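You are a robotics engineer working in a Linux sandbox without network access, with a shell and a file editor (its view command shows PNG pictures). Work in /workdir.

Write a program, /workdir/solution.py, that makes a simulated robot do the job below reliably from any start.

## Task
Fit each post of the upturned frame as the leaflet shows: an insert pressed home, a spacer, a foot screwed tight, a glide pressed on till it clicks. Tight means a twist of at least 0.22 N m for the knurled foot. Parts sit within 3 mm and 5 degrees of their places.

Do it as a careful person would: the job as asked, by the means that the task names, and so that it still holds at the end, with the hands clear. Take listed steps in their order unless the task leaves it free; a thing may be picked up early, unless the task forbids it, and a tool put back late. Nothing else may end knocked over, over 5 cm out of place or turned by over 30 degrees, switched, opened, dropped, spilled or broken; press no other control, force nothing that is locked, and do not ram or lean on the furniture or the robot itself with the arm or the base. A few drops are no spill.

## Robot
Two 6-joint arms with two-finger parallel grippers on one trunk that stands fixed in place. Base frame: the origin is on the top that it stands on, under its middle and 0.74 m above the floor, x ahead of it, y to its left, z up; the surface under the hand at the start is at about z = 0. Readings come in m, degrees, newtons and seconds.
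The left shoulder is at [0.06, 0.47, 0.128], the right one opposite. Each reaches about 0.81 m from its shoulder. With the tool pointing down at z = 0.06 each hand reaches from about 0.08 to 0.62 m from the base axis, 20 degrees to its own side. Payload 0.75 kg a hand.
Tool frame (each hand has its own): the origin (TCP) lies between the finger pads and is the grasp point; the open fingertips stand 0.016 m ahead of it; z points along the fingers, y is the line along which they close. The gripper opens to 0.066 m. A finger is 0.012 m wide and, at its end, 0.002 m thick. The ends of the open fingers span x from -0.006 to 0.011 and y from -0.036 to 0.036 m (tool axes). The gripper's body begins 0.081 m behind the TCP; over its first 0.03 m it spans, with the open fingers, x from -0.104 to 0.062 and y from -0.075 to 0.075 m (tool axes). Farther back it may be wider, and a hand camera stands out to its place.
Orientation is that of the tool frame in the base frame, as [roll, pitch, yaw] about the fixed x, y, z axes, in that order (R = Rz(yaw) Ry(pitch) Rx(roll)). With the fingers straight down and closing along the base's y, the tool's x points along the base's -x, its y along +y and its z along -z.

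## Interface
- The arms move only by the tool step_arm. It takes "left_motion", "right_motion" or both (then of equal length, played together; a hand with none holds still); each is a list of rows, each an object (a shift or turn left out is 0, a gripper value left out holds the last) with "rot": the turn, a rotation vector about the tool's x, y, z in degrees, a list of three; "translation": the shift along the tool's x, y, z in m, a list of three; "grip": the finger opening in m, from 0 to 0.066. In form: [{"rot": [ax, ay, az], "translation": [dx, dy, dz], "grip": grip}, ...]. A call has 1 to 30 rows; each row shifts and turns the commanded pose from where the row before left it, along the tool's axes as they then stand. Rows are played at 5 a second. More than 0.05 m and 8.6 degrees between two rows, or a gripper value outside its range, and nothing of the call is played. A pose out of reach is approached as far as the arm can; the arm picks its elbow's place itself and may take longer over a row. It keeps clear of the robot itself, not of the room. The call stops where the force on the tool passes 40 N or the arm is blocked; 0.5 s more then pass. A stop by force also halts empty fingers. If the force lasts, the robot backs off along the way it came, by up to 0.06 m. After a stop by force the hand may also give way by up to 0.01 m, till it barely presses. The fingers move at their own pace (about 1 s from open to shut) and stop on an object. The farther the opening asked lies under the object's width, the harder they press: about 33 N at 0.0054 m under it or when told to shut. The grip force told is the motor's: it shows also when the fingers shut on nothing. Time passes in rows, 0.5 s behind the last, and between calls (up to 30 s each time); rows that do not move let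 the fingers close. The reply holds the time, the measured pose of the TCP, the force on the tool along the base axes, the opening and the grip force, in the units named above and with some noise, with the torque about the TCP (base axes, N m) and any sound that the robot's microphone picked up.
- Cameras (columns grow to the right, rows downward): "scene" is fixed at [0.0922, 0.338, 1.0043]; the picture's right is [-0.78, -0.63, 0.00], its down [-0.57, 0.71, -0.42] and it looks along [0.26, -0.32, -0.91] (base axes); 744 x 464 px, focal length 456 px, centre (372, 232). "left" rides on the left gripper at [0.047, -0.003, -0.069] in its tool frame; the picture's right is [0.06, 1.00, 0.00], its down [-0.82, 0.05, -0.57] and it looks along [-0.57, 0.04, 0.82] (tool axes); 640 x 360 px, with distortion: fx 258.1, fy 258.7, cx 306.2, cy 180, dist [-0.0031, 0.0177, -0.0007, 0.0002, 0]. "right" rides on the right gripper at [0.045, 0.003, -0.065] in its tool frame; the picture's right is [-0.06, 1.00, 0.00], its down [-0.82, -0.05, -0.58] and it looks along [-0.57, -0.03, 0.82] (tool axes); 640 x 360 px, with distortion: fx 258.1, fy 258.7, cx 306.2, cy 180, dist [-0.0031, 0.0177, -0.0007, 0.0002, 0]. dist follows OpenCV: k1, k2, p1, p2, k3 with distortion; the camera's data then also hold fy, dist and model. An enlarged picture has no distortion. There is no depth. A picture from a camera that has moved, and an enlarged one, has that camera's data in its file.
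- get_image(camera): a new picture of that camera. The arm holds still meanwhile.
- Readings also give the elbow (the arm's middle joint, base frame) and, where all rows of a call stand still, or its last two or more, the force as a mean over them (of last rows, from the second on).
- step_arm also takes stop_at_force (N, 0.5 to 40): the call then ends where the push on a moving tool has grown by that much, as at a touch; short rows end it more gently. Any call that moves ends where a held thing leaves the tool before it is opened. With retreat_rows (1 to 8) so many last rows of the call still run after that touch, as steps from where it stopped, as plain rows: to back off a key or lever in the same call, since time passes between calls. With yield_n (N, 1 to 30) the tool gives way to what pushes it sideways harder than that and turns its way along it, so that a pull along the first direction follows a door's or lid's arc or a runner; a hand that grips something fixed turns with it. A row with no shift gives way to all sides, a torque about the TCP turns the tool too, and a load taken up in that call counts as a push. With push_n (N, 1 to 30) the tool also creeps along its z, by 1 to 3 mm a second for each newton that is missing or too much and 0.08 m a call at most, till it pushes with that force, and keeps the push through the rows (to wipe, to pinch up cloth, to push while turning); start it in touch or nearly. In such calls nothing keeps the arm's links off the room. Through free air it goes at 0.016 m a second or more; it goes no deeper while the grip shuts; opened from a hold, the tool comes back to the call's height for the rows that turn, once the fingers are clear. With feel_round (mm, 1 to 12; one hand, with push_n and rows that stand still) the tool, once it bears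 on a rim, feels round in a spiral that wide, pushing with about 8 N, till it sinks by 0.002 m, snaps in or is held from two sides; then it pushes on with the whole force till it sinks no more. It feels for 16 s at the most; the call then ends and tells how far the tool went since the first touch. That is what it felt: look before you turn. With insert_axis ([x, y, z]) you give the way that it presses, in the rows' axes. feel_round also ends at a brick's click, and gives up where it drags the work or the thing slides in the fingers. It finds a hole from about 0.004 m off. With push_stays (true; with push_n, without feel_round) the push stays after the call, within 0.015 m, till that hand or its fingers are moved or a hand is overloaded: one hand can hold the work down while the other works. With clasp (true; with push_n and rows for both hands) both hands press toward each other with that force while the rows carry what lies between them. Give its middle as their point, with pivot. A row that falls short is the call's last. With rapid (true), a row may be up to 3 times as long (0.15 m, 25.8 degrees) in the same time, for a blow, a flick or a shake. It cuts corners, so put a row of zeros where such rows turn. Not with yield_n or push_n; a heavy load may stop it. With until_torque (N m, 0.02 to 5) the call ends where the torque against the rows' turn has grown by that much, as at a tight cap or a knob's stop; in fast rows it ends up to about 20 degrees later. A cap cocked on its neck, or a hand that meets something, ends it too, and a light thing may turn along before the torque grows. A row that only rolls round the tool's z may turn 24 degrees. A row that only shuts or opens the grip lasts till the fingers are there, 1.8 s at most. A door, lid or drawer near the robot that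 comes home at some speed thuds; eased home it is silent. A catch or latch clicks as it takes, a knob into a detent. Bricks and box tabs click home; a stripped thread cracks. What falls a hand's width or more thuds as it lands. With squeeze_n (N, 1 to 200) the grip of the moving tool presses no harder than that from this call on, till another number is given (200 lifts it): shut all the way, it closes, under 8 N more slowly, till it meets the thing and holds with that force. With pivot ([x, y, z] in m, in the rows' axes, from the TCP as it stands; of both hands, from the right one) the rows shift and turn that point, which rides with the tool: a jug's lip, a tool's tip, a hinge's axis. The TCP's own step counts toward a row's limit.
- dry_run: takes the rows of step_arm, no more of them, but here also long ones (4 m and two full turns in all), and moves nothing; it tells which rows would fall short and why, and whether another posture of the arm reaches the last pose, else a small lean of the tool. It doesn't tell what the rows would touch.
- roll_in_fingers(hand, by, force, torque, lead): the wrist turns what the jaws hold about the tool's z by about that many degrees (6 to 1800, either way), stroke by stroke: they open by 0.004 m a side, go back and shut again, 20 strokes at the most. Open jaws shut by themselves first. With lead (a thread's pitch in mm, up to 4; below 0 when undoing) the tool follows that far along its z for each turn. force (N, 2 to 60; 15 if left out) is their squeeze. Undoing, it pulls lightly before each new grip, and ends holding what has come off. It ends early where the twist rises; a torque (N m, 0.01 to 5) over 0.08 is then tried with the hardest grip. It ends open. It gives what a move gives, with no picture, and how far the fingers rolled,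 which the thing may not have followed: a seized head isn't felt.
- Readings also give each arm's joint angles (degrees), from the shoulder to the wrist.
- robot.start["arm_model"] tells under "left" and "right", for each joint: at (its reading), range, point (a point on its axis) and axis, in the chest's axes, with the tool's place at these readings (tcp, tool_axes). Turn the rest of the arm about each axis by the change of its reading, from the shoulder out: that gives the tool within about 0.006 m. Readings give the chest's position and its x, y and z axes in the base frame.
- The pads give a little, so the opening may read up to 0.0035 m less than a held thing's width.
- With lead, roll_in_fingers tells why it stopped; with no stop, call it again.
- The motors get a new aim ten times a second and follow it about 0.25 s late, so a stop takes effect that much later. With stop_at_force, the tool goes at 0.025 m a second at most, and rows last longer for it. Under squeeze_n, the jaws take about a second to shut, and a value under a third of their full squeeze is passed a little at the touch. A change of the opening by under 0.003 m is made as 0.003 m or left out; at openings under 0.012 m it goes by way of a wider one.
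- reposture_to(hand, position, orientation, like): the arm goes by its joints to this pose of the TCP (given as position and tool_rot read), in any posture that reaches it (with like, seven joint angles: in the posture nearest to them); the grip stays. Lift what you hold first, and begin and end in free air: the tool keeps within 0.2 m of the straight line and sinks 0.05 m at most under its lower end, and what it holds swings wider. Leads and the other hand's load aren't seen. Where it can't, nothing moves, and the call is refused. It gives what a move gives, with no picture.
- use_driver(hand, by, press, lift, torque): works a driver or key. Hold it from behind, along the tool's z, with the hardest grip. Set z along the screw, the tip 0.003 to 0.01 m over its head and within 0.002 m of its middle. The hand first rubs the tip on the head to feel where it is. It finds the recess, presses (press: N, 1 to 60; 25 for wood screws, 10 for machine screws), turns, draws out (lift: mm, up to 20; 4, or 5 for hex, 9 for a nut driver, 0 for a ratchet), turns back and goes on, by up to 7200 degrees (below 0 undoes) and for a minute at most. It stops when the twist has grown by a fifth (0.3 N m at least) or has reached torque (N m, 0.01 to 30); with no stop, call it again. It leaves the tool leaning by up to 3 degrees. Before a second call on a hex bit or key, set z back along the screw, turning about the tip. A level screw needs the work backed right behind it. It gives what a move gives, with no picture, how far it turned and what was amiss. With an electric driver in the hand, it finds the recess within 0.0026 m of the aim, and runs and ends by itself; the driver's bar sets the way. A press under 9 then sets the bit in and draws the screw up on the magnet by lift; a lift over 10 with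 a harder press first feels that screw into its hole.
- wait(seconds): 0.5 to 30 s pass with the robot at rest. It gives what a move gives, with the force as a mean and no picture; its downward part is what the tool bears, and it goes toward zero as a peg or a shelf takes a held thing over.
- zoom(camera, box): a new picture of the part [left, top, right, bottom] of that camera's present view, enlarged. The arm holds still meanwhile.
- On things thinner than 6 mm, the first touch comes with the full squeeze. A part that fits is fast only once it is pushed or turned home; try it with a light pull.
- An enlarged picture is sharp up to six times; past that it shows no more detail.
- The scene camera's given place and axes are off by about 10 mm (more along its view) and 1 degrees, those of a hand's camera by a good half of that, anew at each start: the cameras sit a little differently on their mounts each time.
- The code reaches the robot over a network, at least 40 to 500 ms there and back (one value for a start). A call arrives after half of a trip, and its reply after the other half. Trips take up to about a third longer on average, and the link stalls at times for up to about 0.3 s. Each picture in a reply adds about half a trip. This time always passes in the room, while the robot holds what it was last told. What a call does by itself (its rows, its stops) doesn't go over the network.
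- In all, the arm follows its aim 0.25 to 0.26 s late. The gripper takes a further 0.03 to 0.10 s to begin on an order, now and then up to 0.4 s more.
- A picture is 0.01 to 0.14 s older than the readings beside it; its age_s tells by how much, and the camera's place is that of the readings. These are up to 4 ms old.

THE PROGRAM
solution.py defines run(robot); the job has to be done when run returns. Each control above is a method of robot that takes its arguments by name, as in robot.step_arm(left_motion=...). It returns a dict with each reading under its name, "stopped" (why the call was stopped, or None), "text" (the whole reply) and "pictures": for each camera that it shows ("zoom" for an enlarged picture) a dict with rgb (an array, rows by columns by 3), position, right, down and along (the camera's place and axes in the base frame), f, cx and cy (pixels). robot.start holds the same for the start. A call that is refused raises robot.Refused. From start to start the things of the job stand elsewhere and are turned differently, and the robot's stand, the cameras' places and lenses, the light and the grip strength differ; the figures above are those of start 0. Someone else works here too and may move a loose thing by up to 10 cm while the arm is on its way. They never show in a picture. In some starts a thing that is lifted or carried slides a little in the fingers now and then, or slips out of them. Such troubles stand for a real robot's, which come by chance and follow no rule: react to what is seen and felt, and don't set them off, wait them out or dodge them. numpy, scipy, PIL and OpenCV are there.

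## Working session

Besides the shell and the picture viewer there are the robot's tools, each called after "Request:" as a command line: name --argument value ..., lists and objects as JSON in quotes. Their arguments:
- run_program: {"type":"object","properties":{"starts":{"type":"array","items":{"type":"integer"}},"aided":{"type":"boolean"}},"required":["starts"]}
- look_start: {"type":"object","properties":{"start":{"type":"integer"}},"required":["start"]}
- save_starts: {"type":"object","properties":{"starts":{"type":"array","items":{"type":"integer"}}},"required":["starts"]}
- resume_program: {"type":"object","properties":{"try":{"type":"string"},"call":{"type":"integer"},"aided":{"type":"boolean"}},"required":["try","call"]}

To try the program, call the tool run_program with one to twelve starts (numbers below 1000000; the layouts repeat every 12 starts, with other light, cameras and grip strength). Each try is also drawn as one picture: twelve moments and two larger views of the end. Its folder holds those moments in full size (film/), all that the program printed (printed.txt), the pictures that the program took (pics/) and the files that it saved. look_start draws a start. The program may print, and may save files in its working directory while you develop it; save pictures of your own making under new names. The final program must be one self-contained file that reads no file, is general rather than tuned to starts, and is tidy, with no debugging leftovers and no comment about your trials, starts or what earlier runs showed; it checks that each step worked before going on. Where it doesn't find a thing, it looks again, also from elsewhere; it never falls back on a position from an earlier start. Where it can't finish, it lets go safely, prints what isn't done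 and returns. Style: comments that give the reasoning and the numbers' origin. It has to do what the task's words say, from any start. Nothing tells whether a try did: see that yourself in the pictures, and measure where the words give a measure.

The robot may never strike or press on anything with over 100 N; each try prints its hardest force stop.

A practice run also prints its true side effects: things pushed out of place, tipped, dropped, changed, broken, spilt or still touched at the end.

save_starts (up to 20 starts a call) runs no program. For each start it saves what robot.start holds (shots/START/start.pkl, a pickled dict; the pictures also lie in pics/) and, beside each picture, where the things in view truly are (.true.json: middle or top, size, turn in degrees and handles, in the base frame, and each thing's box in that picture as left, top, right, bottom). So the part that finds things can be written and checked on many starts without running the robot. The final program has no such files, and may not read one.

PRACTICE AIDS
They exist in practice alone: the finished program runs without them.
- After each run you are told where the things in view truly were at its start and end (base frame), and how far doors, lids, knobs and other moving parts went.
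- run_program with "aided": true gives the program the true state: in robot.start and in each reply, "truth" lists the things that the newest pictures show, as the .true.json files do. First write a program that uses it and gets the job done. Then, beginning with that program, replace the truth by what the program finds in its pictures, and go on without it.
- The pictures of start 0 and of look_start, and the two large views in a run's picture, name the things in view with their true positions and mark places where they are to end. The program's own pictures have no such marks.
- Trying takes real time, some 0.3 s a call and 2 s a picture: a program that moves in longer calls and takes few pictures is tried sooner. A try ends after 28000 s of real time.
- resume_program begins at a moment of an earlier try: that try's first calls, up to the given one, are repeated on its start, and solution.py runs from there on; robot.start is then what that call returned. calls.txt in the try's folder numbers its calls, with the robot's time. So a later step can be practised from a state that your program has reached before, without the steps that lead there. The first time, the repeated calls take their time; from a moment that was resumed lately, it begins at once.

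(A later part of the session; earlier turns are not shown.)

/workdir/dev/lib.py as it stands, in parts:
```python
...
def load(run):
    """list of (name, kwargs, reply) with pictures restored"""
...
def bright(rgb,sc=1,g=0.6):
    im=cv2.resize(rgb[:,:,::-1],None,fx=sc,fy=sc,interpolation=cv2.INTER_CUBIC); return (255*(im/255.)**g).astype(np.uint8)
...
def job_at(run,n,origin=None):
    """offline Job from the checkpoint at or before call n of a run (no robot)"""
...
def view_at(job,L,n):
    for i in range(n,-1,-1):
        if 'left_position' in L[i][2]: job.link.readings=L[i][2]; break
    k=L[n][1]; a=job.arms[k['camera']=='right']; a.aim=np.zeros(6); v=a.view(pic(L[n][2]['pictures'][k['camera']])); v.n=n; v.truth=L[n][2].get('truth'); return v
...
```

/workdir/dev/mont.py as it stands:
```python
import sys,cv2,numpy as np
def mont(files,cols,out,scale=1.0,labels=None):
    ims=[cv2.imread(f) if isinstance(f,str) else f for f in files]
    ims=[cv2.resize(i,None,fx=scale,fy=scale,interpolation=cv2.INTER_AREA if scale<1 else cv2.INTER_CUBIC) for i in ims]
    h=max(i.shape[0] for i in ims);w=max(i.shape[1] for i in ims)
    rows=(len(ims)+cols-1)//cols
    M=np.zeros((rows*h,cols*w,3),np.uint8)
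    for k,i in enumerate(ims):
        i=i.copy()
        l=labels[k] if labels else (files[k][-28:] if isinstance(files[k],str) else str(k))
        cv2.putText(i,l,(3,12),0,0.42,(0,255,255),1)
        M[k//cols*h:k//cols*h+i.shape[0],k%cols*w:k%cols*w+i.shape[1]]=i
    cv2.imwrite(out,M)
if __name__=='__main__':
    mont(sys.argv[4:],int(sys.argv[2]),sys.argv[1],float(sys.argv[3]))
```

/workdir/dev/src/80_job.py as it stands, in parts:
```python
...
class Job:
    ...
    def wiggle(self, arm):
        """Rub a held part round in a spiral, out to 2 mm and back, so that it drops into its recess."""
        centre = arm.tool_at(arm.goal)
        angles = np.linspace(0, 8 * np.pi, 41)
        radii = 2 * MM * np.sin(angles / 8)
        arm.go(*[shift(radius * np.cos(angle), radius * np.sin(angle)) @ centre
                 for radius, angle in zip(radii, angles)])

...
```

Request:
run_program --starts '[2,3,7,8,10,11]' --aided true

```text
start 2: the program ran to its end; ended at 1989 s after 689 calls; force stops 0; side effects: none; picture: runs/018_start2/film.png
truly, at the start (base frame, m): upturned stool frame middle [0.411, 0.098, 0.06], turned 87.0 degrees; brass spacer middle [0.427, 0.299, 0.006], turned 38.0 degrees; brass spacer middle [0.306, 0.437, 0.006], turned -21.0 degrees; brass spacer middle [0.305, 0.345, 0.006], turned 24.0 degrees; brass spacer middle [0.415, 0.367, 0.006], turned -177.0 degrees; push-in insert middle [0.484, 0.473, 0.015], turned 116.0 degrees; knurled foot middle [0.635, -0.161, 0.02], turned -69.0 degrees; rubber glide middle [0.4, -0.146, 0.006], turned -73.0 degrees; push-in insert middle [0.205, 0.299, 0.015], turned -156.0 degrees; knurled foot middle [0.17, 0.0, 0.02], turned 51.0 degrees; rubber glide middle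 [0.434, -0.219, 0.006], turned 14.0 degrees; push-in insert middle [0.241, 0.18, 0.015], turned 155.0 degrees; knurled foot middle [0.485, -0.139, 0.02], turned 36.0 degrees; rubber glide middle [0.241, 0.048, 0.006], turned 159.0 degrees; push-in insert middle [0.365, 0.301, 0.015], turned -166.0 degrees; knurled foot middle [0.136, -0.162, 0.02], turned 72.0 degrees
truly, at the end (base frame, m): upturned stool frame middle [0.412, 0.098, 0.06], turned 88.0 degrees; brass spacer middle [0.491, 0.221, 0.132], turned -17.0 degrees; push-in insert middle [0.492, 0.22, 0.115], turned 178.0 degrees; knurled foot middle [0.482, -0.029, 0.14], turned -58.0 degrees; rubber glide middle [0.4, -0.146, 0.006], turned -73.0 degrees; push-in insert middle [0.342, 0.226, 0.115], turned -92.0 degrees; knurled foot middle [0.49, 0.214, 0.151], turned 93.0 degrees; rubber glide middle [0.434, -0.219, 0.006], turned 14.0 degrees; push-in insert middle [0.482, -0.029, 0.115], turned 178.0 degrees; knurled foot middle [0.332, -0.024, 0.14], turned 39.0 degrees; rubber glide middle [0.241, 0.048, 0.006], turned 159.0 degrees; push-in insert middle [0.332, -0.024, 0.115], turned 178.0 degrees; knurled foot middle [0.342, 0.226, 0.14], turned -125.0 degrees; rubber glide middle [0.553, -0.195, 0.006], turned -85.0 degrees; short tube middle [0.285, -0.43, 0.013], turned 0.0 degrees; short tube middle [0.445, -0.43, 0.013], turned 0.0 degrees
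Setback: the frame is not where it was.
Setback: the frame is not where it was.
Setback: the frame is not where it was.
Setback: the frame is not where it was.
Setback: the frame is not where it was.
Setback: the frame is not where it was.
Setback: the frame is not where it was.
Setback: the frame is not where it was.
Setback: the frame is not where it was.
Setback: the frame is not where it was.
Setback: the frame is not where it was.
Setback: the frame is not where it was.
Setback: the frame is not where it was.
Setback: the frame is not where it was.
Setback: the frame is not where it was.
Setback: the frame is not where it was.
Setback: the frame is not where it was.
Setback: the frame is not where it was.
Giving up: too many setbacks with the foot.
Not done on post 1: glide.
Not done on post 2: glide.
Not done on post 3: glide.
Not done on post 4: foot, glide.

start 3: the program ran to its end; ended at 721 s after 323 calls; force stops 0; side effects: none; picture: runs/018_start3/film.png
truly, at the start (base frame, m): upturned stool frame middle [0.232, 0.18, 0.06], turned 166.0 degrees; brass spacer middle [0.605, 0.41, 0.006], turned -21.0 degrees; brass spacer middle [0.451, 0.252, 0.006], turned 116.0 degrees; brass spacer middle [0.329, 0.422, 0.006], turned 106.0 degrees; brass spacer middle [0.136, 0.358, 0.006], turned -126.0 degrees; push-in insert middle [0.47, 0.366, 0.015], turned 10.0 degrees; knurled foot middle [0.281, -0.027, 0.02], turned 1.0 degrees; rubber glide middle [0.426, 0.018, 0.006], turned 177.0 degrees; push-in insert middle [0.462, 0.16, 0.015], turned -166.0 degrees; knurled foot middle [0.437, -0.045, 0.02], turned -24.0 degrees; rubber glide middle [0.35, -0.023, 0.006], turned 17.0 degrees; push-in insert middle [0.219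, 0.379, 0.015], turned 40.0 degrees; knurled foot middle [0.143, -0.061, 0.02], turned 45.0 degrees; rubber glide middle [0.471, 0.094, 0.006], turned -175.0 degrees; push-in insert middle [0.405, 0.433, 0.015], turned -93.0 degrees; knurled foot middle [0.455, -0.136, 0.02], turned 20.0 degrees
truly, at the end (base frame, m): upturned stool frame middle [0.232, 0.18, 0.06], turned 166.0 degrees; brass spacer middle [0.605, 0.41, 0.006], turned -21.0 degrees; brass spacer middle [0.451, 0.252, 0.006], turned 116.0 degrees; brass spacer middle [0.329, 0.422, 0.006], turned 106.0 degrees; brass spacer middle [0.136, 0.358, 0.006], turned -126.0 degrees; push-in insert middle [0.128, 0.283, 0.115], turned -104.0 degrees; knurled foot middle [0.281, -0.027, 0.02], turned 1.0 degrees; rubber glide middle [0.426, 0.018, 0.006], turned 177.0 degrees; push-in insert middle [0.336, 0.078, 0.115], turned -104.0 degrees; knurled foot middle [0.437, -0.045, 0.02], turned -24.0 degrees; rubber glide middle [0.35, -0.023, 0.006], turned 17.0 degrees; push-in insert middle [0.093, 0.137, 0.115], turned 76.0 degrees; knurled foot middle [0.143, -0.061, 0.02], turned 45.0 degrees; rubber glide middle [0.471, 0.094, 0.006], turned -175.0 degrees; push-in insert middle [0.371, 0.224, 0.115], turned -104.0 degrees; knurled foot middle [0.455, -0.136, 0.02], turned 20.0 degrees
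Setback: the left hand was sent where it cannot go.
Setback: the left hand was sent where it cannot go.
Setback: the left hand was sent where it cannot go.
Setback: the left hand was sent where it cannot go.
Setback: the left hand was sent where it cannot go.
Setback: the left hand was sent where it cannot go.
Setback: the left hand was sent where it cannot go.
Setback: the left hand was sent where it cannot go.
Setback: the left hand was sent where it cannot go.
Setback: the left hand was sent where it cannot go.
Setback: the left hand was sent where it cannot go.
Setback: the left hand was sent where it cannot go.
Setback: the left hand was sent where it cannot go.
Setback: the left hand was sent where it cannot go.
Setback: the left hand was sent where it cannot go.
Setback: the left hand was sent where it cannot go.
Setback: the left hand was sent where it cannot go.
Setback: the left hand was sent where it cannot go.
Setback: the left hand was sent where it cannot go.
Setback: the left hand was sent where it cannot go.
Setback: the left hand was sent where it cannot go.
Setback: the left hand was sent where it cannot go.
Setback: the left hand was sent where it cannot go.
Setback: the left hand was sent where it cannot go.
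Giving up: too many setbacks with the spacer.
Not done on post 1: spacer, foot, glide.
Not done on post 2: spacer, foot, glide.
Not done on post 3: spacer, foot, glide.
Not done on post 4: spacer, foot, glide.

start 7: the program ran to its end; ended at 2419 s after 827 calls; force stops 0; side effects: none; picture: runs/018_start7/film.png
truly, at the start (base frame, m): upturned stool frame middle [0.335, 0.115, 0.06], turned -90.0 degrees; brass spacer middle [0.284, 0.3, 0.006], turned -56.0 degrees; brass spacer middle [0.421, 0.375, 0.006], turned 114.0 degrees; brass spacer middle [0.455, 0.487, 0.006], turned -162.0 degrees; brass spacer middle [0.457, 0.44, 0.006], turned -85.0 degrees; push-in insert middle [0.058, 0.326, 0.015], turned 109.0 degrees; knurled foot middle [0.171, 0.051, 0.02], turned -126.0 degrees; rubber glide middle [0.484, 0.004, 0.006], turned -142.0 degrees; push-in insert middle [0.118, 0.249, 0.015], turned 43.0 degrees; knurled foot middle [0.42, -0.22, 0.02], turned -10.0 degrees; rubber glide middle [0.469, -0.1, 0.006], turned -3.0 degrees; push-in insert middle [0.245, 0.463, 0.015], turned 119.0 degrees; knurled foot middle [0.164, -0.048, 0.02], turned 135.0 degrees; rubber glide middle [0.399, -0.14, 0.006], turned 21.0 degrees; push-in insert middle [0.167, 0.132, 0.015], turned -117.0 degrees; knurled foot middle [0.113, -0.158, 0.02], turned 97.0 degrees
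truly, at the end (base frame, m): upturned stool frame middle [0.335, 0.115, 0.06], turned -90.0 degrees; brass spacer middle [0.26, 0.24, 0.132], turned -149.0 degrees; brass spacer middle [0.41, -0.009, 0.132], turned 13.0 degrees; push-in insert middle [0.261, -0.01, 0.115], turned 90.0 degrees; knurled foot middle [0.41, 0.241, 0.14], turned -80.0 degrees; rubber glide middle [0.26, 0.24, 0.16], turned 97.0 degrees; push-in insert middle [0.411, -0.009, 0.115], turned -90.0 degrees; knurled foot middle [0.411, -0.009, 0.14], turned 9.0 degrees; rubber glide middle [0.41, 0.241, 0.16], turned 102.0 degrees; push-in insert middle [0.26, 0.24, 0.115], turned 90.0 degrees; knurled foot middle [0.26, 0.24, 0.14], turned -152.0 degrees; rubber glide middle [0.261, -0.01, 0.16], turned 36.0 degrees; push-in insert middle [0.41, 0.241, 0.115], turned -90.0 degrees; knurled foot middle [0.261, -0.01, 0.14], turned 82.0 degrees; rubber glide middle [0.411, -0.009, 0.16], turned 139.0 degrees; short tube middle [0.445, -0.43, 0.013], turned 0.0 degrees
Setback: the fingers closed to 0 mm, not on the insert.
Setback: the insert is no longer where it was.
Setback: the insert lies differently now.
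Setback: no hand can get at a insert.

start 8: the program ran to its end; ended at 651 s after 289 calls; force stops 0; side effects: none; picture: runs/018_start8/film.png
truly, at the start (base frame, m): upturned stool frame middle [0.342, 0.123, 0.06], turned -89.0 degrees; brass spacer middle [0.243, 0.305, 0.006], turned 105.0 degrees; brass spacer middle [0.638, 0.387, 0.006], turned -111.0 degrees; brass spacer middle [0.205, 0.254, 0.006], turned 161.0 degrees; brass spacer middle [0.192, 0.441, 0.006], turned -85.0 degrees; push-in insert middle [0.19, 0.371, 0.015], turned 66.0 degrees; knurled foot middle [0.145, 0.162, 0.02], turned -66.0 degrees; rubber glide middle [0.466, -0.118, 0.006], turned -14.0 degrees; push-in insert middle [0.47, 0.34, 0.015], turned -122.0 degrees; knurled foot middle [0.157, -0.15, 0.02], turned 105.0 degrees; rubber glide middle [0.537, -0.189, 0.006], turned 132.0 degrees; push-in insert middle [0.401, 0.379, 0.015], turned -77.0 degrees; knurled foot middle [0.18, -0.027, 0.02], turned -153.0 degrees; rubber glide middle [0.481, 0.012, 0.006], turned 24.0 degrees; push-in insert middle [0.299, 0.404, 0.015], turned -171.0 degrees; knurled foot middle [0.442, -0.22, 0.02], turned 20.0 degrees
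truly, at the end (base frame, m): upturned stool frame middle [0.342, 0.122, 0.06], turned -89.0 degrees; brass spacer middle [0.243, 0.305, 0.006], turned 105.0 degrees; brass spacer middle [0.638, 0.387, 0.006], turned -111.0 degrees; brass spacer middle [0.192, 0.441, 0.006], turned -85.0 degrees; push-in insert middle [0.264, -0.002, 0.132], turned 1.0 degrees; knurled foot middle [0.145, 0.162, 0.02], turned -66.0 degrees; rubber glide middle [0.466, -0.118, 0.006], turned -14.0 degrees; push-in insert middle [0.497, 0.286, 0.015], turned -121.0 degrees; knurled foot middle [0.157, -0.15, 0.02], turned 105.0 degrees; rubber glide middle [0.537, -0.189, 0.006], turned 132.0 degrees; push-in insert middle [0.416, 0.248, 0.115], turned -89.0 degrees; knurled foot middle [0.18, -0.027, 0.02], turned -153.0 degrees; rubber glide middle [0.481, 0.012, 0.006], turned 24.0 degrees; push-in insert middle [0.266, 0.247, 0.115], turned 90.0 degrees; knurled foot middle [0.442, -0.22, 0.02], turned 20.0 degrees; rubber glide middle [0.332, -0.061, 0.006], turned -170.0 degrees
Setback: the insert lies differently now.
Setback: the insert is no longer where it was.
Setback: the fingers closed to 0 mm, not on the insert.
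Setback: the insert is no longer where it was.
Setback: the frame is not where it was.
Setback: the right hand met something 9 mm too early.
Setback: the right hand met something 8 mm too early.
Setback: the right hand met something 7 mm too early.
Setback: the right hand met something 9 mm too early.
Setback: the right hand met something 8 mm too early.
Setback: the right hand met something 8 mm too early.
Setback: the right hand met something 6 mm too early.
Setback: the right hand met something 7 mm too early.
Setback: the right hand met something 7 mm too early.
Setback: the right hand met something 9 mm too early.
Setback: the right hand was sent where it cannot go.
Setback: the right hand met something 15 mm too early.
Setback: the right hand met something 15 mm too early.
Setback: the right hand was sent where it cannot go.
Setback: the right hand met something 15 mm too early.
Setback: the right hand met something 15 mm too early.
Giving up: too many setbacks with the insert.
Not done on post 1: spacer, foot, glide.
Not done on post 2: insert, spacer, foot, glide.
Not done on post 3: insert, spacer, foot, glide.
Not done on post 4: spacer, foot, glide.

start 10: the program ran to its end; ended at 2046 s after 737 calls; force stops 0; side effects: none; picture: runs/018_start10/film.png
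truly, at the start (base frame, m): upturned stool frame middle [0.335, 0.165, 0.06], turned -90.0 degrees; brass spacer middle [0.379, 0.436, 0.006], turned 30.0 degrees; brass spacer middle [0.44, 0.364, 0.006], turned -18.0 degrees; brass spacer middle [0.454, 0.455, 0.006], turned -111.0 degrees; brass spacer middle [0.39, 0.374, 0.006], turned 77.0 degrees; push-in insert middle [0.285, 0.368, 0.015], turned 111.0 degrees; knurled foot middle [0.477, 0.128, 0.02], turned -97.0 degrees; rubber glide middle [0.146, 0.055, 0.006], turned -146.0 degrees; push-in insert middle [0.255, 0.462, 0.015], turned -72.0 degrees; knurled foot middle [0.428, -0.112, 0.02], turned 28.0 degrees; rubber glide middle [0.573, -0.098, 0.006], turned -3.0 degrees; push-in insert middle [0.542, 0.483, 0.015], turned -23.0 degrees; knurled foot middle [0.302, -0.029, 0.02], turned 111.0 degrees; rubber glide middle [0.41, -0.039, 0.006], turned -99.0 degrees; knurled foot middle [0.189, -0.119, 0.02], turned -88.0 degrees; rubber glide middle [0.437, -0.159, 0.006], turned 12.0 degrees
truly, at the end (base frame, m): upturned stool frame middle [0.335, 0.165, 0.06], turned -90.0 degrees; brass spacer middle [0.379, 0.436, 0.006], turned 30.0 degrees; brass spacer middle [0.44, 0.364, 0.006], turned -18.0 degrees; brass spacer middle [0.454, 0.455, 0.006], turned -111.0 degrees; brass spacer middle [0.39, 0.374, 0.006], turned 77.0 degrees; push-in insert middle [0.41, 0.04, 0.115], turned -180.0 degrees; knurled foot middle [0.477, 0.128, 0.02], turned -97.0 degrees; rubber glide middle [0.146, 0.055, 0.006], turned -146.0 degrees; knurled foot middle [0.428, -0.112, 0.02], turned 28.0 degrees; rubber glide middle [0.573, -0.098, 0.006], turned -3.0 degrees; push-in insert middle [0.26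, 0.04, 0.115], turned -90.0 degrees; rubber glide middle [0.41, -0.039, 0.006], turned -99.0 degrees; push-in insert middle [0.41, 0.29, 0.115], turned 0.0 degrees; knurled foot middle [0.189, -0.119, 0.02], turned -88.0 degrees; rubber glide middle [0.437, -0.159, 0.006], turned 12.0 degrees; short tube middle [0.285, -0.38, 0.013], turned 0.0 degrees
Setback: the insert has slipped out of the fingers.
Setback: the insert is not on its post.
Setback: no insert was found.
Setback: no insert was found.
Setback: no insert was found.
Setback: the insert is no longer where it was.
Setback: no hand can get at a insert.
Setback: no insert was found.
Setback: no insert was found.
Setback: no insert was found.
Setback: no insert was found.
Setback: the left hand met something 7 mm too early.
Setback: the fingers closed to 0 mm, not on the insert.
Setback: the insert is no longer where it was.
Setback: the left hand met something 12 mm too early.
Setback: the left hand met something 11 mm too early.
Setback: the left hand met something 14 mm too early.
Setback: no insert was found.
Setback: no insert was found.
Setback: no insert was found.
Giving up: too many setbacks with the insert.
Not done on post 1: insert, spacer, foot, glide.
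Not done on post 2: spacer, foot, glide.
Not done on post 3: spacer, foot, glide.
Not done on post 4: spacer, foot, glide.

start 11: the program ran to its end; ended at 2165 s after 809 calls; force stops 0; side effects: none; picture: runs/018_start11/film.png
truly, at the start (base frame, m): upturned stool frame middle [0.241, 0.079, 0.06], turned -82.0 degrees; brass spacer middle [0.141, 0.36, 0.006], turned 42.0 degrees; brass spacer middle [0.39, 0.02, 0.006], turned -144.0 degrees; brass spacer middle [0.372, 0.34, 0.006], turned 146.0 degrees; brass spacer middle [0.194, 0.359, 0.006], turned -121.0 degrees; push-in insert middle [0.49, 0.354, 0.015], turned -179.0 degrees; knurled foot middle [0.334, -0.249, 0.02], turned -85.0 degrees; rubber glide middle [0.391, 0.252, 0.006], turned -88.0 degrees; push-in insert middle [0.338, 0.458, 0.015], turned -151.0 degrees; knurled foot middle [0.503, -0.168, 0.02], turned -111.0 degrees; rubber glide middle [0.583, -0.204, 0.006], turned -5.0 degrees; push-in insert middle [0.465, 0.458, 0.015], turned -98.0 degrees; knurled foot middle [0.323, -0.128, 0.024], turned -93.0 degrees; rubber glide middle [0.449, 0.085, 0.006], turned -38.0 degrees; push-in insert middle [0.465, 0.239, 0.015], turned 133.0 degrees; knurled foot middle [0.483, -0.061, 0.02], turned 121.0 degrees
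truly, at the end (base frame, m): upturned stool frame middle [0.24, 0.08, 0.06], turned -82.0 degrees; brass spacer middle [0.334, -0.037, 0.134], turned -96.0 degrees; brass spacer middle [0.297, 0.213, 0.132], turned 141.0 degrees; brass spacer middle [0.149, 0.192, 0.132], turned 83.0 degrees; brass spacer middle [0.185, -0.056, 0.134], turned -157.0 degrees; push-in insert middle [0.184, -0.055, 0.115], turned 98.0 degrees; knurled foot middle [0.334, -0.249, 0.02], turned -85.0 degrees; rubber glide middle [0.391, 0.252, 0.006], turned -88.0 degrees; push-in insert middle [0.333, -0.033, 0.115], turned 98.0 degrees; knurled foot middle [0.503, -0.168, 0.02], turned -111.0 degrees; rubber glide middle [0.583, -0.204, 0.006], turned -5.0 degrees; push-in insert middle [0.148, 0.193, 0.115], turned -171.0 degrees; knurled foot middle [0.323, -0.128, 0.024], turned -93.0 degrees; rubber glide middle [0.449, 0.085, 0.006], turned -38.0 degrees; push-in insert middle [0.297, 0.214, 0.115], turned 98.0 degrees; knurled foot middle [0.483, -0.061, 0.02], turned 121.0 degrees
Setback: the spacer has slipped out of the fingers.
Setback: the spacer is not on its post.
Setback: the left hand met something 4 mm too early.
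Setback: the fingers closed to 37 mm, not on the spacer.
Setback: the fingers closed to 37 mm, not on the spacer.
Setback: the fingers closed to 37 mm, not on the spacer.
Setback: the fingers closed to 37 mm, not on the spacer.
Setback: the spacer is not on its post.
Setback: no spacer was found.
Setback: no spacer was found.
Setback: no spacer was found.
Setback: no spacer was found.
Setback: no spacer was found.
Setback: no spacer was found.
Setback: no spacer was found.
Setback: no spacer was found.
Setback: no spacer was found.
Setback: no spacer was found.
Giving up: too many setbacks with the spacer.
Not done on post 1: foot, glide.
Not done on post 2: spacer, foot, glide.
Not done on post 3: spacer, foot, glide.
Not done on post 4: spacer, foot, glide.
```

```bash
cd /workdir
cd runs; n=$(grep -n "TROUBLE" 018_start8/out.txt | head -1 | cut -d: -f1); sed -n "$((n-3)),$((n+62))p" 018_start8/out.txt | cut -c1-200 | grep -v "  press\|cdt"
```

```text
CK 44
 choose [[11, 16, 11, 46], [11, 15, 11, 51], [25, 26, 24, 49], [11, 15, 11, 48]] [10, 9, 16, 10]
 take 48 insert left [357. 544.  19.] 50 20 18 1.12 [-16.3  15.5   0. ] 82.0
TROUBLE 48 the insert lies differently now
 choose [[11, 16, 11, 126], [11, 15, 11, 126], [25, 26, 24, 126], [11, 15, 11, 126]] [10, 9, 16, 10]
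TROUBLE 53 the insert is no longer where it was
 choose [[11, 16, 11], [11, 15, 11], [25, 26, 24], [11, 15, 11]] [10, 9, 16, 10]
 take 58 insert left [304. 409.  24.] 0 1 18 1.77 [-0.8 -1.2  0.2] 0.1
  gripped 0.0373 29.0
  load 65 0.7 166 [-0.1  0.1 -0.4  0.2  1.6  0.2]
  post 65 0.87 349 [-0.5  0.3 -0.4 -0.1 -0.   0.2]
  over 68 [-0.6  0.2 22.2]
  in [-0.  -0.1 19.2] [-0.8, 3.3, 11.1]
  wig [ 1.5 -1.5 18.6] [-2.3, 3.7, 6.6]
    ! 72 None stopped in row 5 (left hand): it sank and bears again, or is held from two sides; the commanded pose is now the measured one
  felt [ 0.7  2.9 10.4] [-0.2, 0.2, 0.5]
  down [1.4 1.8 1. ] [-0.6, 0.1, 7.5]
  post 82 0.92 543 [ 0.2  0.   0.1 -0.2 -0.   0. ]
  top 0.86 0.79 [ 0.2 -0.   0.1 -0.1 -0.2 -0.1] [('frame', [0.342, 0.123, 0.06], 0, -89.0), ('insert', [0.266, 0.247, 0.116], 0, 91.0)]
  height 1.0 0.86
CK 82
  post 85 0.92 484 [-0.   0.1 -0.1 -0.2  0.  -0. ]
    ! 91 snap None
  post 96 0.91 556 [-0.1 -0.4  0.4 -0.1 -0.  -0. ]
  top 0.86 0.79 [ 0.  -0.1 -0.1 -0.  -0.1 -0.2] [('frame', [0.342, 0.123, 0.06], 0, -89.0), ('insert', [0.266, 0.247, 0.115], 0, 90.0)]
  height -0.1 0.86
CK 96
 choose [[11, 15], [25, 26], [11, 15]] [9, 16, 10]
 take 99 insert left [406. 384.  24.] 0 1 18 1.77 [0.  0.3 0.1] 0.1
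  gripped 0.0373 28.7
  load 107 0.74 165 [-0.5  0.1  0.1  0.1  1.7  0.5]
  post 107 0.93 132 [ 0.5  0.3 -0.2  0.  -0.  -0.1]
  over 110 [-0.1 -0.  22.8]
  in [-0.6 -0.1 15.1] [0.7, 0.5, 1.5]
  down [ 0.1 -0.1  0.7] [0.6, 1.1, 5.6]
    ! 114 snap None
  post 119 0.93 211 [-0.1 -0.1 -0.4  0.1 -0.1  0. ]
  top 0.83 0.79 [-0.1  0.2  0.2  0.3  0.   0.1] [('frame', [0.342, 0.123, 0.06], 0, -89.0), ('insert', [0.416, 0.248, 0.115], 0, -89.0)]
  height 0.2 0.83
CK 119
 choose [[15], [28]] [9, 16]
 take 122 insert left [474. 345.  24.] 0 6 18 1.77 [ 0.1  0.8 -0.2] 0.1
  gripped 0.0 22.6
TROUBLE 126 the fingers closed to 0 mm, not on the insert
 choose [[28], [29]] [9, 16]
TROUBLE 131 the insert is no longer where it was
 choose [[10], [24]] [9, 16]
 take 138 insert left [194. 375.  24.] 0 1 18 1.77 [ 0.1 -0.3 -0.1] 0.2
  gripped 0.0373 28.7
  load 146 0.88 160 [-0.9  0.1  0.7  0.3 -0.4 -0.1]
  post 146 0.82 169 [-0.8 -0.8 -1.2  0.4 -0.   0.2]
```

```bash
cd /workdir/runs; n=$(grep -n "take 138" 018_start8/out.txt | head -1 | cut -d: -f1); sed -n "$((n)),$((n+44))p" 018_start8/out.txt | cut -c1-220; grep "snap\|thud" 018_start8/out.txt
```

```text
 take 138 insert left [194. 375.  24.] 0 1 18 1.77 [ 0.1 -0.3 -0.1] 0.2
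   cdt 2 [-0.9  0.6  0.3] 0.9
  gripped 0.0373 28.7
  load 146 0.88 160 [-0.9  0.1  0.7  0.3 -0.4 -0.1]
  post 146 0.82 169 [-0.8 -0.8 -1.2  0.4 -0.   0.2]
   cdt 4 [ 0.2 -0.3  2.3] 1.2
  over 151 [ 0.2 -0.3 24.8]
  in [-0.3 -0.6 19.4] [2.3, -2.1, 6.7]
  wig [ 0.2 -1.9 19. ] [1.2, -2.8, 8.2]
  felt [ 0.9 -3.6 14.5] [-0.2, 1.5, -0.8]
  down [ 0.8 -3.2 14.3] [-0.2, 1.5, 16.0]
   press 6 [-2.5, 5.2, 16.4] [-0.1  0.4 15.3]
   press 12 [-2.6, 4.8, 21.8] [ 0.   0.4 15.3]
   press 17 [-3.4, 7.1, 16.3] [0.2 4.4 0.7]
   press 23 [-0.2, 1.2, 24.5] [ 0.3  4.3 -1.1]
   press 25 [0.4, 1.3, 28.1] [ 0.4  4.3 -1.1]
  post 167 0.51 243 [ 1.9  1.1 -1.3  0.1  0.1 -0.8]
TROUBLE 167 the frame is not where it was
  post 175 0.74 443 [-0.2  0.8  0.4  0.1 -0.1 -0.3]
TROUBLE 178 the right hand met something 9 mm too early
  post 183 0.74 472 [-0.2 -0.3  0.3  0.2 -0.1  0. ]
TROUBLE 185 the right hand met something 8 mm too early
  post 190 0.78 430 [ 0.6  0.3  0.6  0.  -0.1 -0.1]
TROUBLE 193 the right hand met something 7 mm too early
  post 198 0.76 437 [-0.2 -0.   0.5  0.  -0.1  0. ]
TROUBLE 201 the right hand met something 9 mm too early
  post 206 0.76 447 [-0.2  0.4  0.3  0.  -0.1  0. ]
TROUBLE 210 the right hand met something 8 mm too early
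  post 215 0.76 431 [ 0.  -0.2  0.2 -0.  -0.1 -0. ]
TROUBLE 219 the right hand met something 8 mm too early
  post 224 0.76 443 [ 0.  -0.1  0.3 -0.1 -0.1 -0. ]
TROUBLE 227 the right hand met something 6 mm too early
  post 232 0.75 442 [ 0.3 -0.1  0.4 -0.1 -0.1  0. ]
TROUBLE 235 the right hand met something 7 mm too early
  post 240 0.74 452 [-0.4  0.1  0.3 -0.1 -0.1  0. ]
TROUBLE 243 the right hand met something 7 mm too early
  post 248 0.73 443 [-0.2  0.   0.4 -0.  -0.1  0. ]
TROUBLE 251 the right hand met something 9 mm too early
TROUBLE 252 the right hand was sent where it cannot go
  post 258 0.72 441 [ 0.2  0.   0.3 -0.  -0.1 -0. ]
TROUBLE 260 the right hand met something 15 mm too early
  post 265 0.75 429 [-0.2 -0.1  0.4 -0.  -0.1  0. ]
TROUBLE 267 the right hand met something 15 mm too early
TROUBLE 268 the right hand was sent where it cannot go
  post 274 0.71 447 [ 0.   0.   0.2  0.  -0.1  0. ]
    ! 91 snap None
    ! 114 snap None
```

```bash
cd /workdir/dev; cat > /tmp/v1.py <<'EOF'
exec(open('/workdir/dev/lib.py').read())
run='018_start8'; L=load(run); job=job_at(run,146)
for i in range(146,168):
    n,k,r=L[i]; print(i,n,{a:b for a,b in k.items() if 'motion' not in a and a not in('like','orientation','position')},[(t['centre'],t['tilt'],t['yaw']) for t in r.get('truth') or [] if t['centre'][2]>.05 and t['centre'][1]<.1],np.round(np.array(r.get('left_position',[0,0,0]))*1e3,1),r.get('left_ft_force'),(r.get('stopped') or '')[:60],list(r.get('pictures',{})))
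print(L[154][2]['text'][-600:])
ims=[]
for n in (146,167,175):
    v=view_at(job,L,n); ims.append(bright(v.rgb,1.5,.55))
cv2.imwrite('/workdir/dev/a.png',np.vstack([np.hstack(ims[:2]),np.hstack([ims[2],ims[2]*0])]))
EOF
python /tmp/v1.py | cut -c1-230
```

```text
146 get_image {'camera': 'left'} [([0.262, -0.013, 0.199], 9, 1.0)] [0. 0. 0.] None  ['left']
147 step_arm {} [([0.265, -0.005, 0.151], 1, 0.0)] [264.7  -0.8 175.1] [-1.2, 3.1, -1.8]  []
148 step_arm {'stop_at_force': 25} [([0.265, -0.003, 0.139], 0, 1.0)] [265.6   0.7 162.3] [-0.9, 2.1, -0.5]  []
149 step_arm {'stop_at_force': 25} [([0.266, -0.003, 0.136], 0, 0.0)] [266.4   0.5 159.4] [-0.8, 4.3, -2.5]  []
150 step_arm {'stop_at_force': 25} [([0.269, -0.004, 0.138], 0, 0.0)] [269.   -0.4 161.3] [1.2, -0.8, 0.5]  []
151 step_arm {'stop_at_force': 25} [([0.267, -0.004, 0.14], 0, 0.0)] [267.3  -0.7 163.4] [0.2, -0.9, 0.1]  []
152 step_arm {'stop_at_force': 25} [([0.267, -0.005, 0.134], 0, 0.0)] [266.8  -0.9 158. ] [2.3, -2.1, 6.7]  []
153 step_arm {} [([0.267, -0.006, 0.134], 1, 0.0)] [267.3  -2.3 157.7] [-0.7, 0.8, 1.5]  []
154 step_arm {} [([0.267, -0.006, 0.134], 1, 0.0)] [267.2  -2.1 157.6] [1.2, -2.8, 8.2]  []
155 step_arm {'push_n': 8, 'feel_round': 4, 'insert_axis': [-0.008561638578870025, -0.006634546126132958, 0.9999413388507074]} [([0.268, -0.01, 0.133], 19, 3.0)] [267.8  -3.3 152.9] [6.6, -4.7, 9.3]  []
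156 reposture_to {'hand': 'left'} [([0.268, -0.01, 0.133], 19, 3.0)] [267.8  -3.5 153. ] [-0.2, 1.5, -0.8]  []
157 step_arm {'stop_at_force': 25} [([0.268, -0.01, 0.133], 20, 4.0)] [267.6  -2.8 152.7] [-0.2, 1.5, 16.0]  []
158 step_arm {} [([0.268, -0.01, 0.133], 21, 3.0)] [267.5  -2.4 152.6] [-2.5, 5.2, 16.4]  []
159 step_arm {} [([0.268, -0.01, 0.133], 21, 3.0)] [267.6  -2.4 152.6] [-2.6, 4.8, 21.8]  []
160 step_arm {} [([0.268, -0.006, 0.128], 41, 2.0)] [268.   1. 138.] [-3.4, 7.1, 16.3]  []
161 step_arm {} [([0.268, -0.006, 0.128], 41, 2.0)] [268.    1.  136.2] [-0.2, 1.2, 24.5]  []
162 step_arm {} [([0.268, -0.006, 0.128], 41, 2.0)] [268.1   1.  136.2] [0.4, 1.3, 28.1]  []
163 step_arm {} [([0.268, -0.006, 0.128], 41, 2.0)] [267.9   0.8 136.4] [-0.5, 3.0, -0.5]  []
164 step_arm {} [([0.268, -0.002, 0.126], 35, 0.0)] [267.7   0.6 136.5] [-1.3, 3.1, -0.9]  []
165 step_arm {} [([0.268, -0.002, 0.126], 35, 0.0)] [268.8  -1.7 157.6] [-1.7, 5.2, -0.9]  []
166 step_arm {} [([0.268, -0.002, 0.126], 35, 0.0)] [262.7  -6.3 207.9] [0.8, -1.3, -1.2]  []
167 get_image {'camera': 'left'} [([0.268, -0.002, 0.126], 35, 0.0)] [0. 0. 0.] None  ['left']
width: 0.0373
left_finger_force: 28.6
left_joint angles: [65.8, 34.3, 0.0, 52.8, 1.2, 93.6, -22.3]
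left_elbow: [0.149, 0.2709, 0.3421]
right_position: [0.3222, -0.5321, 0.3019]
right_tool_rot: [179.4, 16.4, 165.3]
right_ft_force: [0.1, 0.0, 0.1]
right_torque: [-0.01, 0.0, 0.02]
right_grip_width: 0.066
right_finger_force: 0.0
right_joint angles: [-13.5, -26.1, 0.0, 102.6, 0.3, 87.1, 1.0]
right_elbow: [-0.016, -0.452, 0.424]
left joints allow a turn about the tool's z of: [150.0, -190.0]
chest position: [0.0, -0.0001, 0.1279]
chest axes: [[1.0, 0.0, 0.0001], [0.0, 1.0, 0.0], [-0.0001, 0.0, 1.0]]
```

View /workdir/dev/a.png

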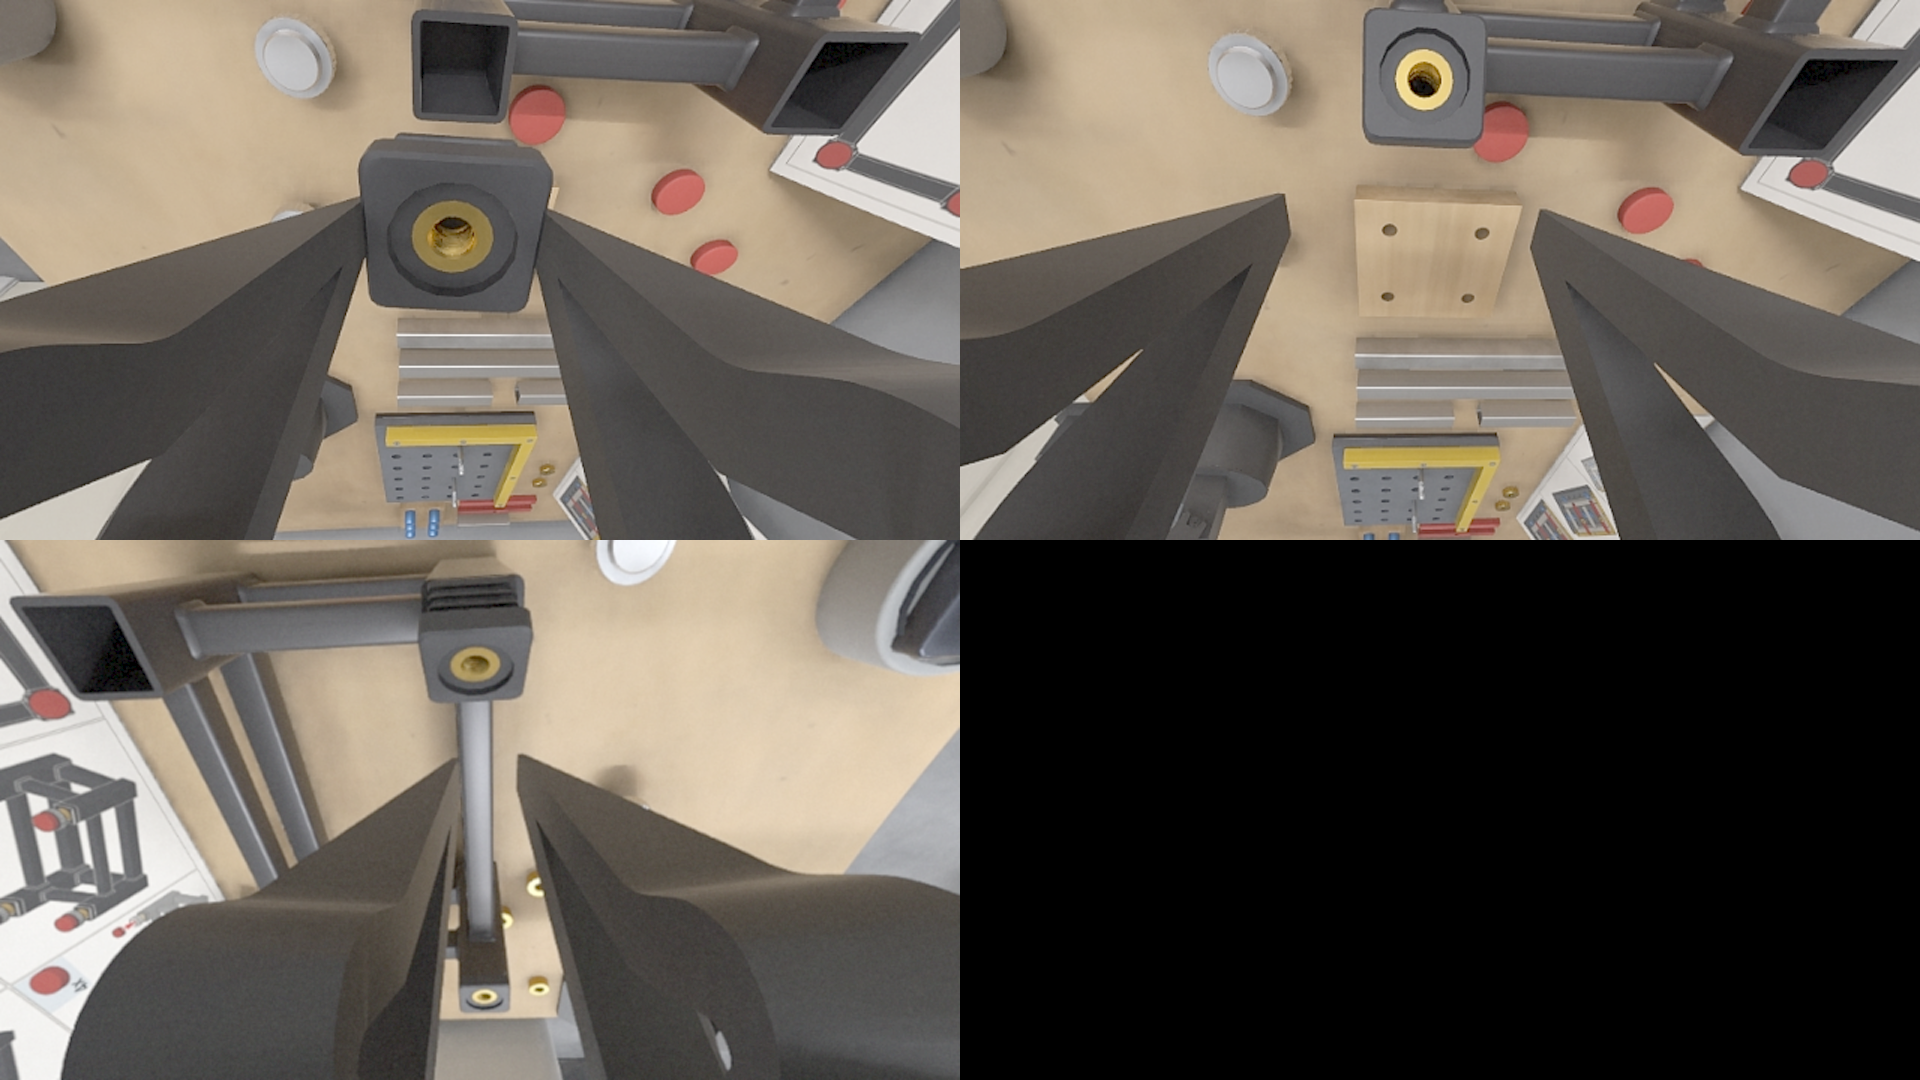

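```bash
cd /workdir; ls dev dev/src runs | head -100; wc -l dev/src/*
```

```text
dev:
a.png
b.png
base.py
build.py
cams.pkl
e0.py
e1.py
e10.py
e11.py
e12.py
e13.py
e14.py
e2.py
e3.py
e4.py
e5.py
e6.py
e7.py
e8.py
e9.py
ecommon.py
ed.py
kin.py
lib.py
mont.py
rec.py
src
src_bak1
t1.py
t10.py
t11.py
t12.py
t13.py
t14.py
t15.py
t16.py
t17.py
t18.py
t19.py
t2.py
t20.py
t21.py
t22.py
t23.py
t24.py
t25.py
t26.py
t27.py
t28.py
t29.py
t3.py
t4.py
t5.py
t6.py
t7.py
t8.py
t9.py
v0.py
v1.py

dev/src:
10_geometry.py
20_shapes.py
30_view.py
40_arm.py
50_room.py
60_survey.py
65_parts.py
70_hands.py
80_job.py

runs:
002_start4
003_start4
004_start16
004_start4
004_start6
005_start6
006_start6
007_start3
008_start10
008_start2
008_start5
009_start3
009_start4
010_start1
010_start5
011_start5
012_start5
013_start5
014_start5
015_start5
016_start0
016_start1
016_start2
016_start3
016_start4
016_start6
017_start3
    93 dev/src/10_geometry.py
   192 dev/src/20_shapes.py
   196 dev/src/30_view.py
   282 dev/src/40_arm.py
   136 dev/src/50_room.py
   360 dev/src/60_survey.py
   190 dev/src/65_parts.py
   244 dev/src/70_hands.py
   466 dev/src/80_job.py
  2159 total
```

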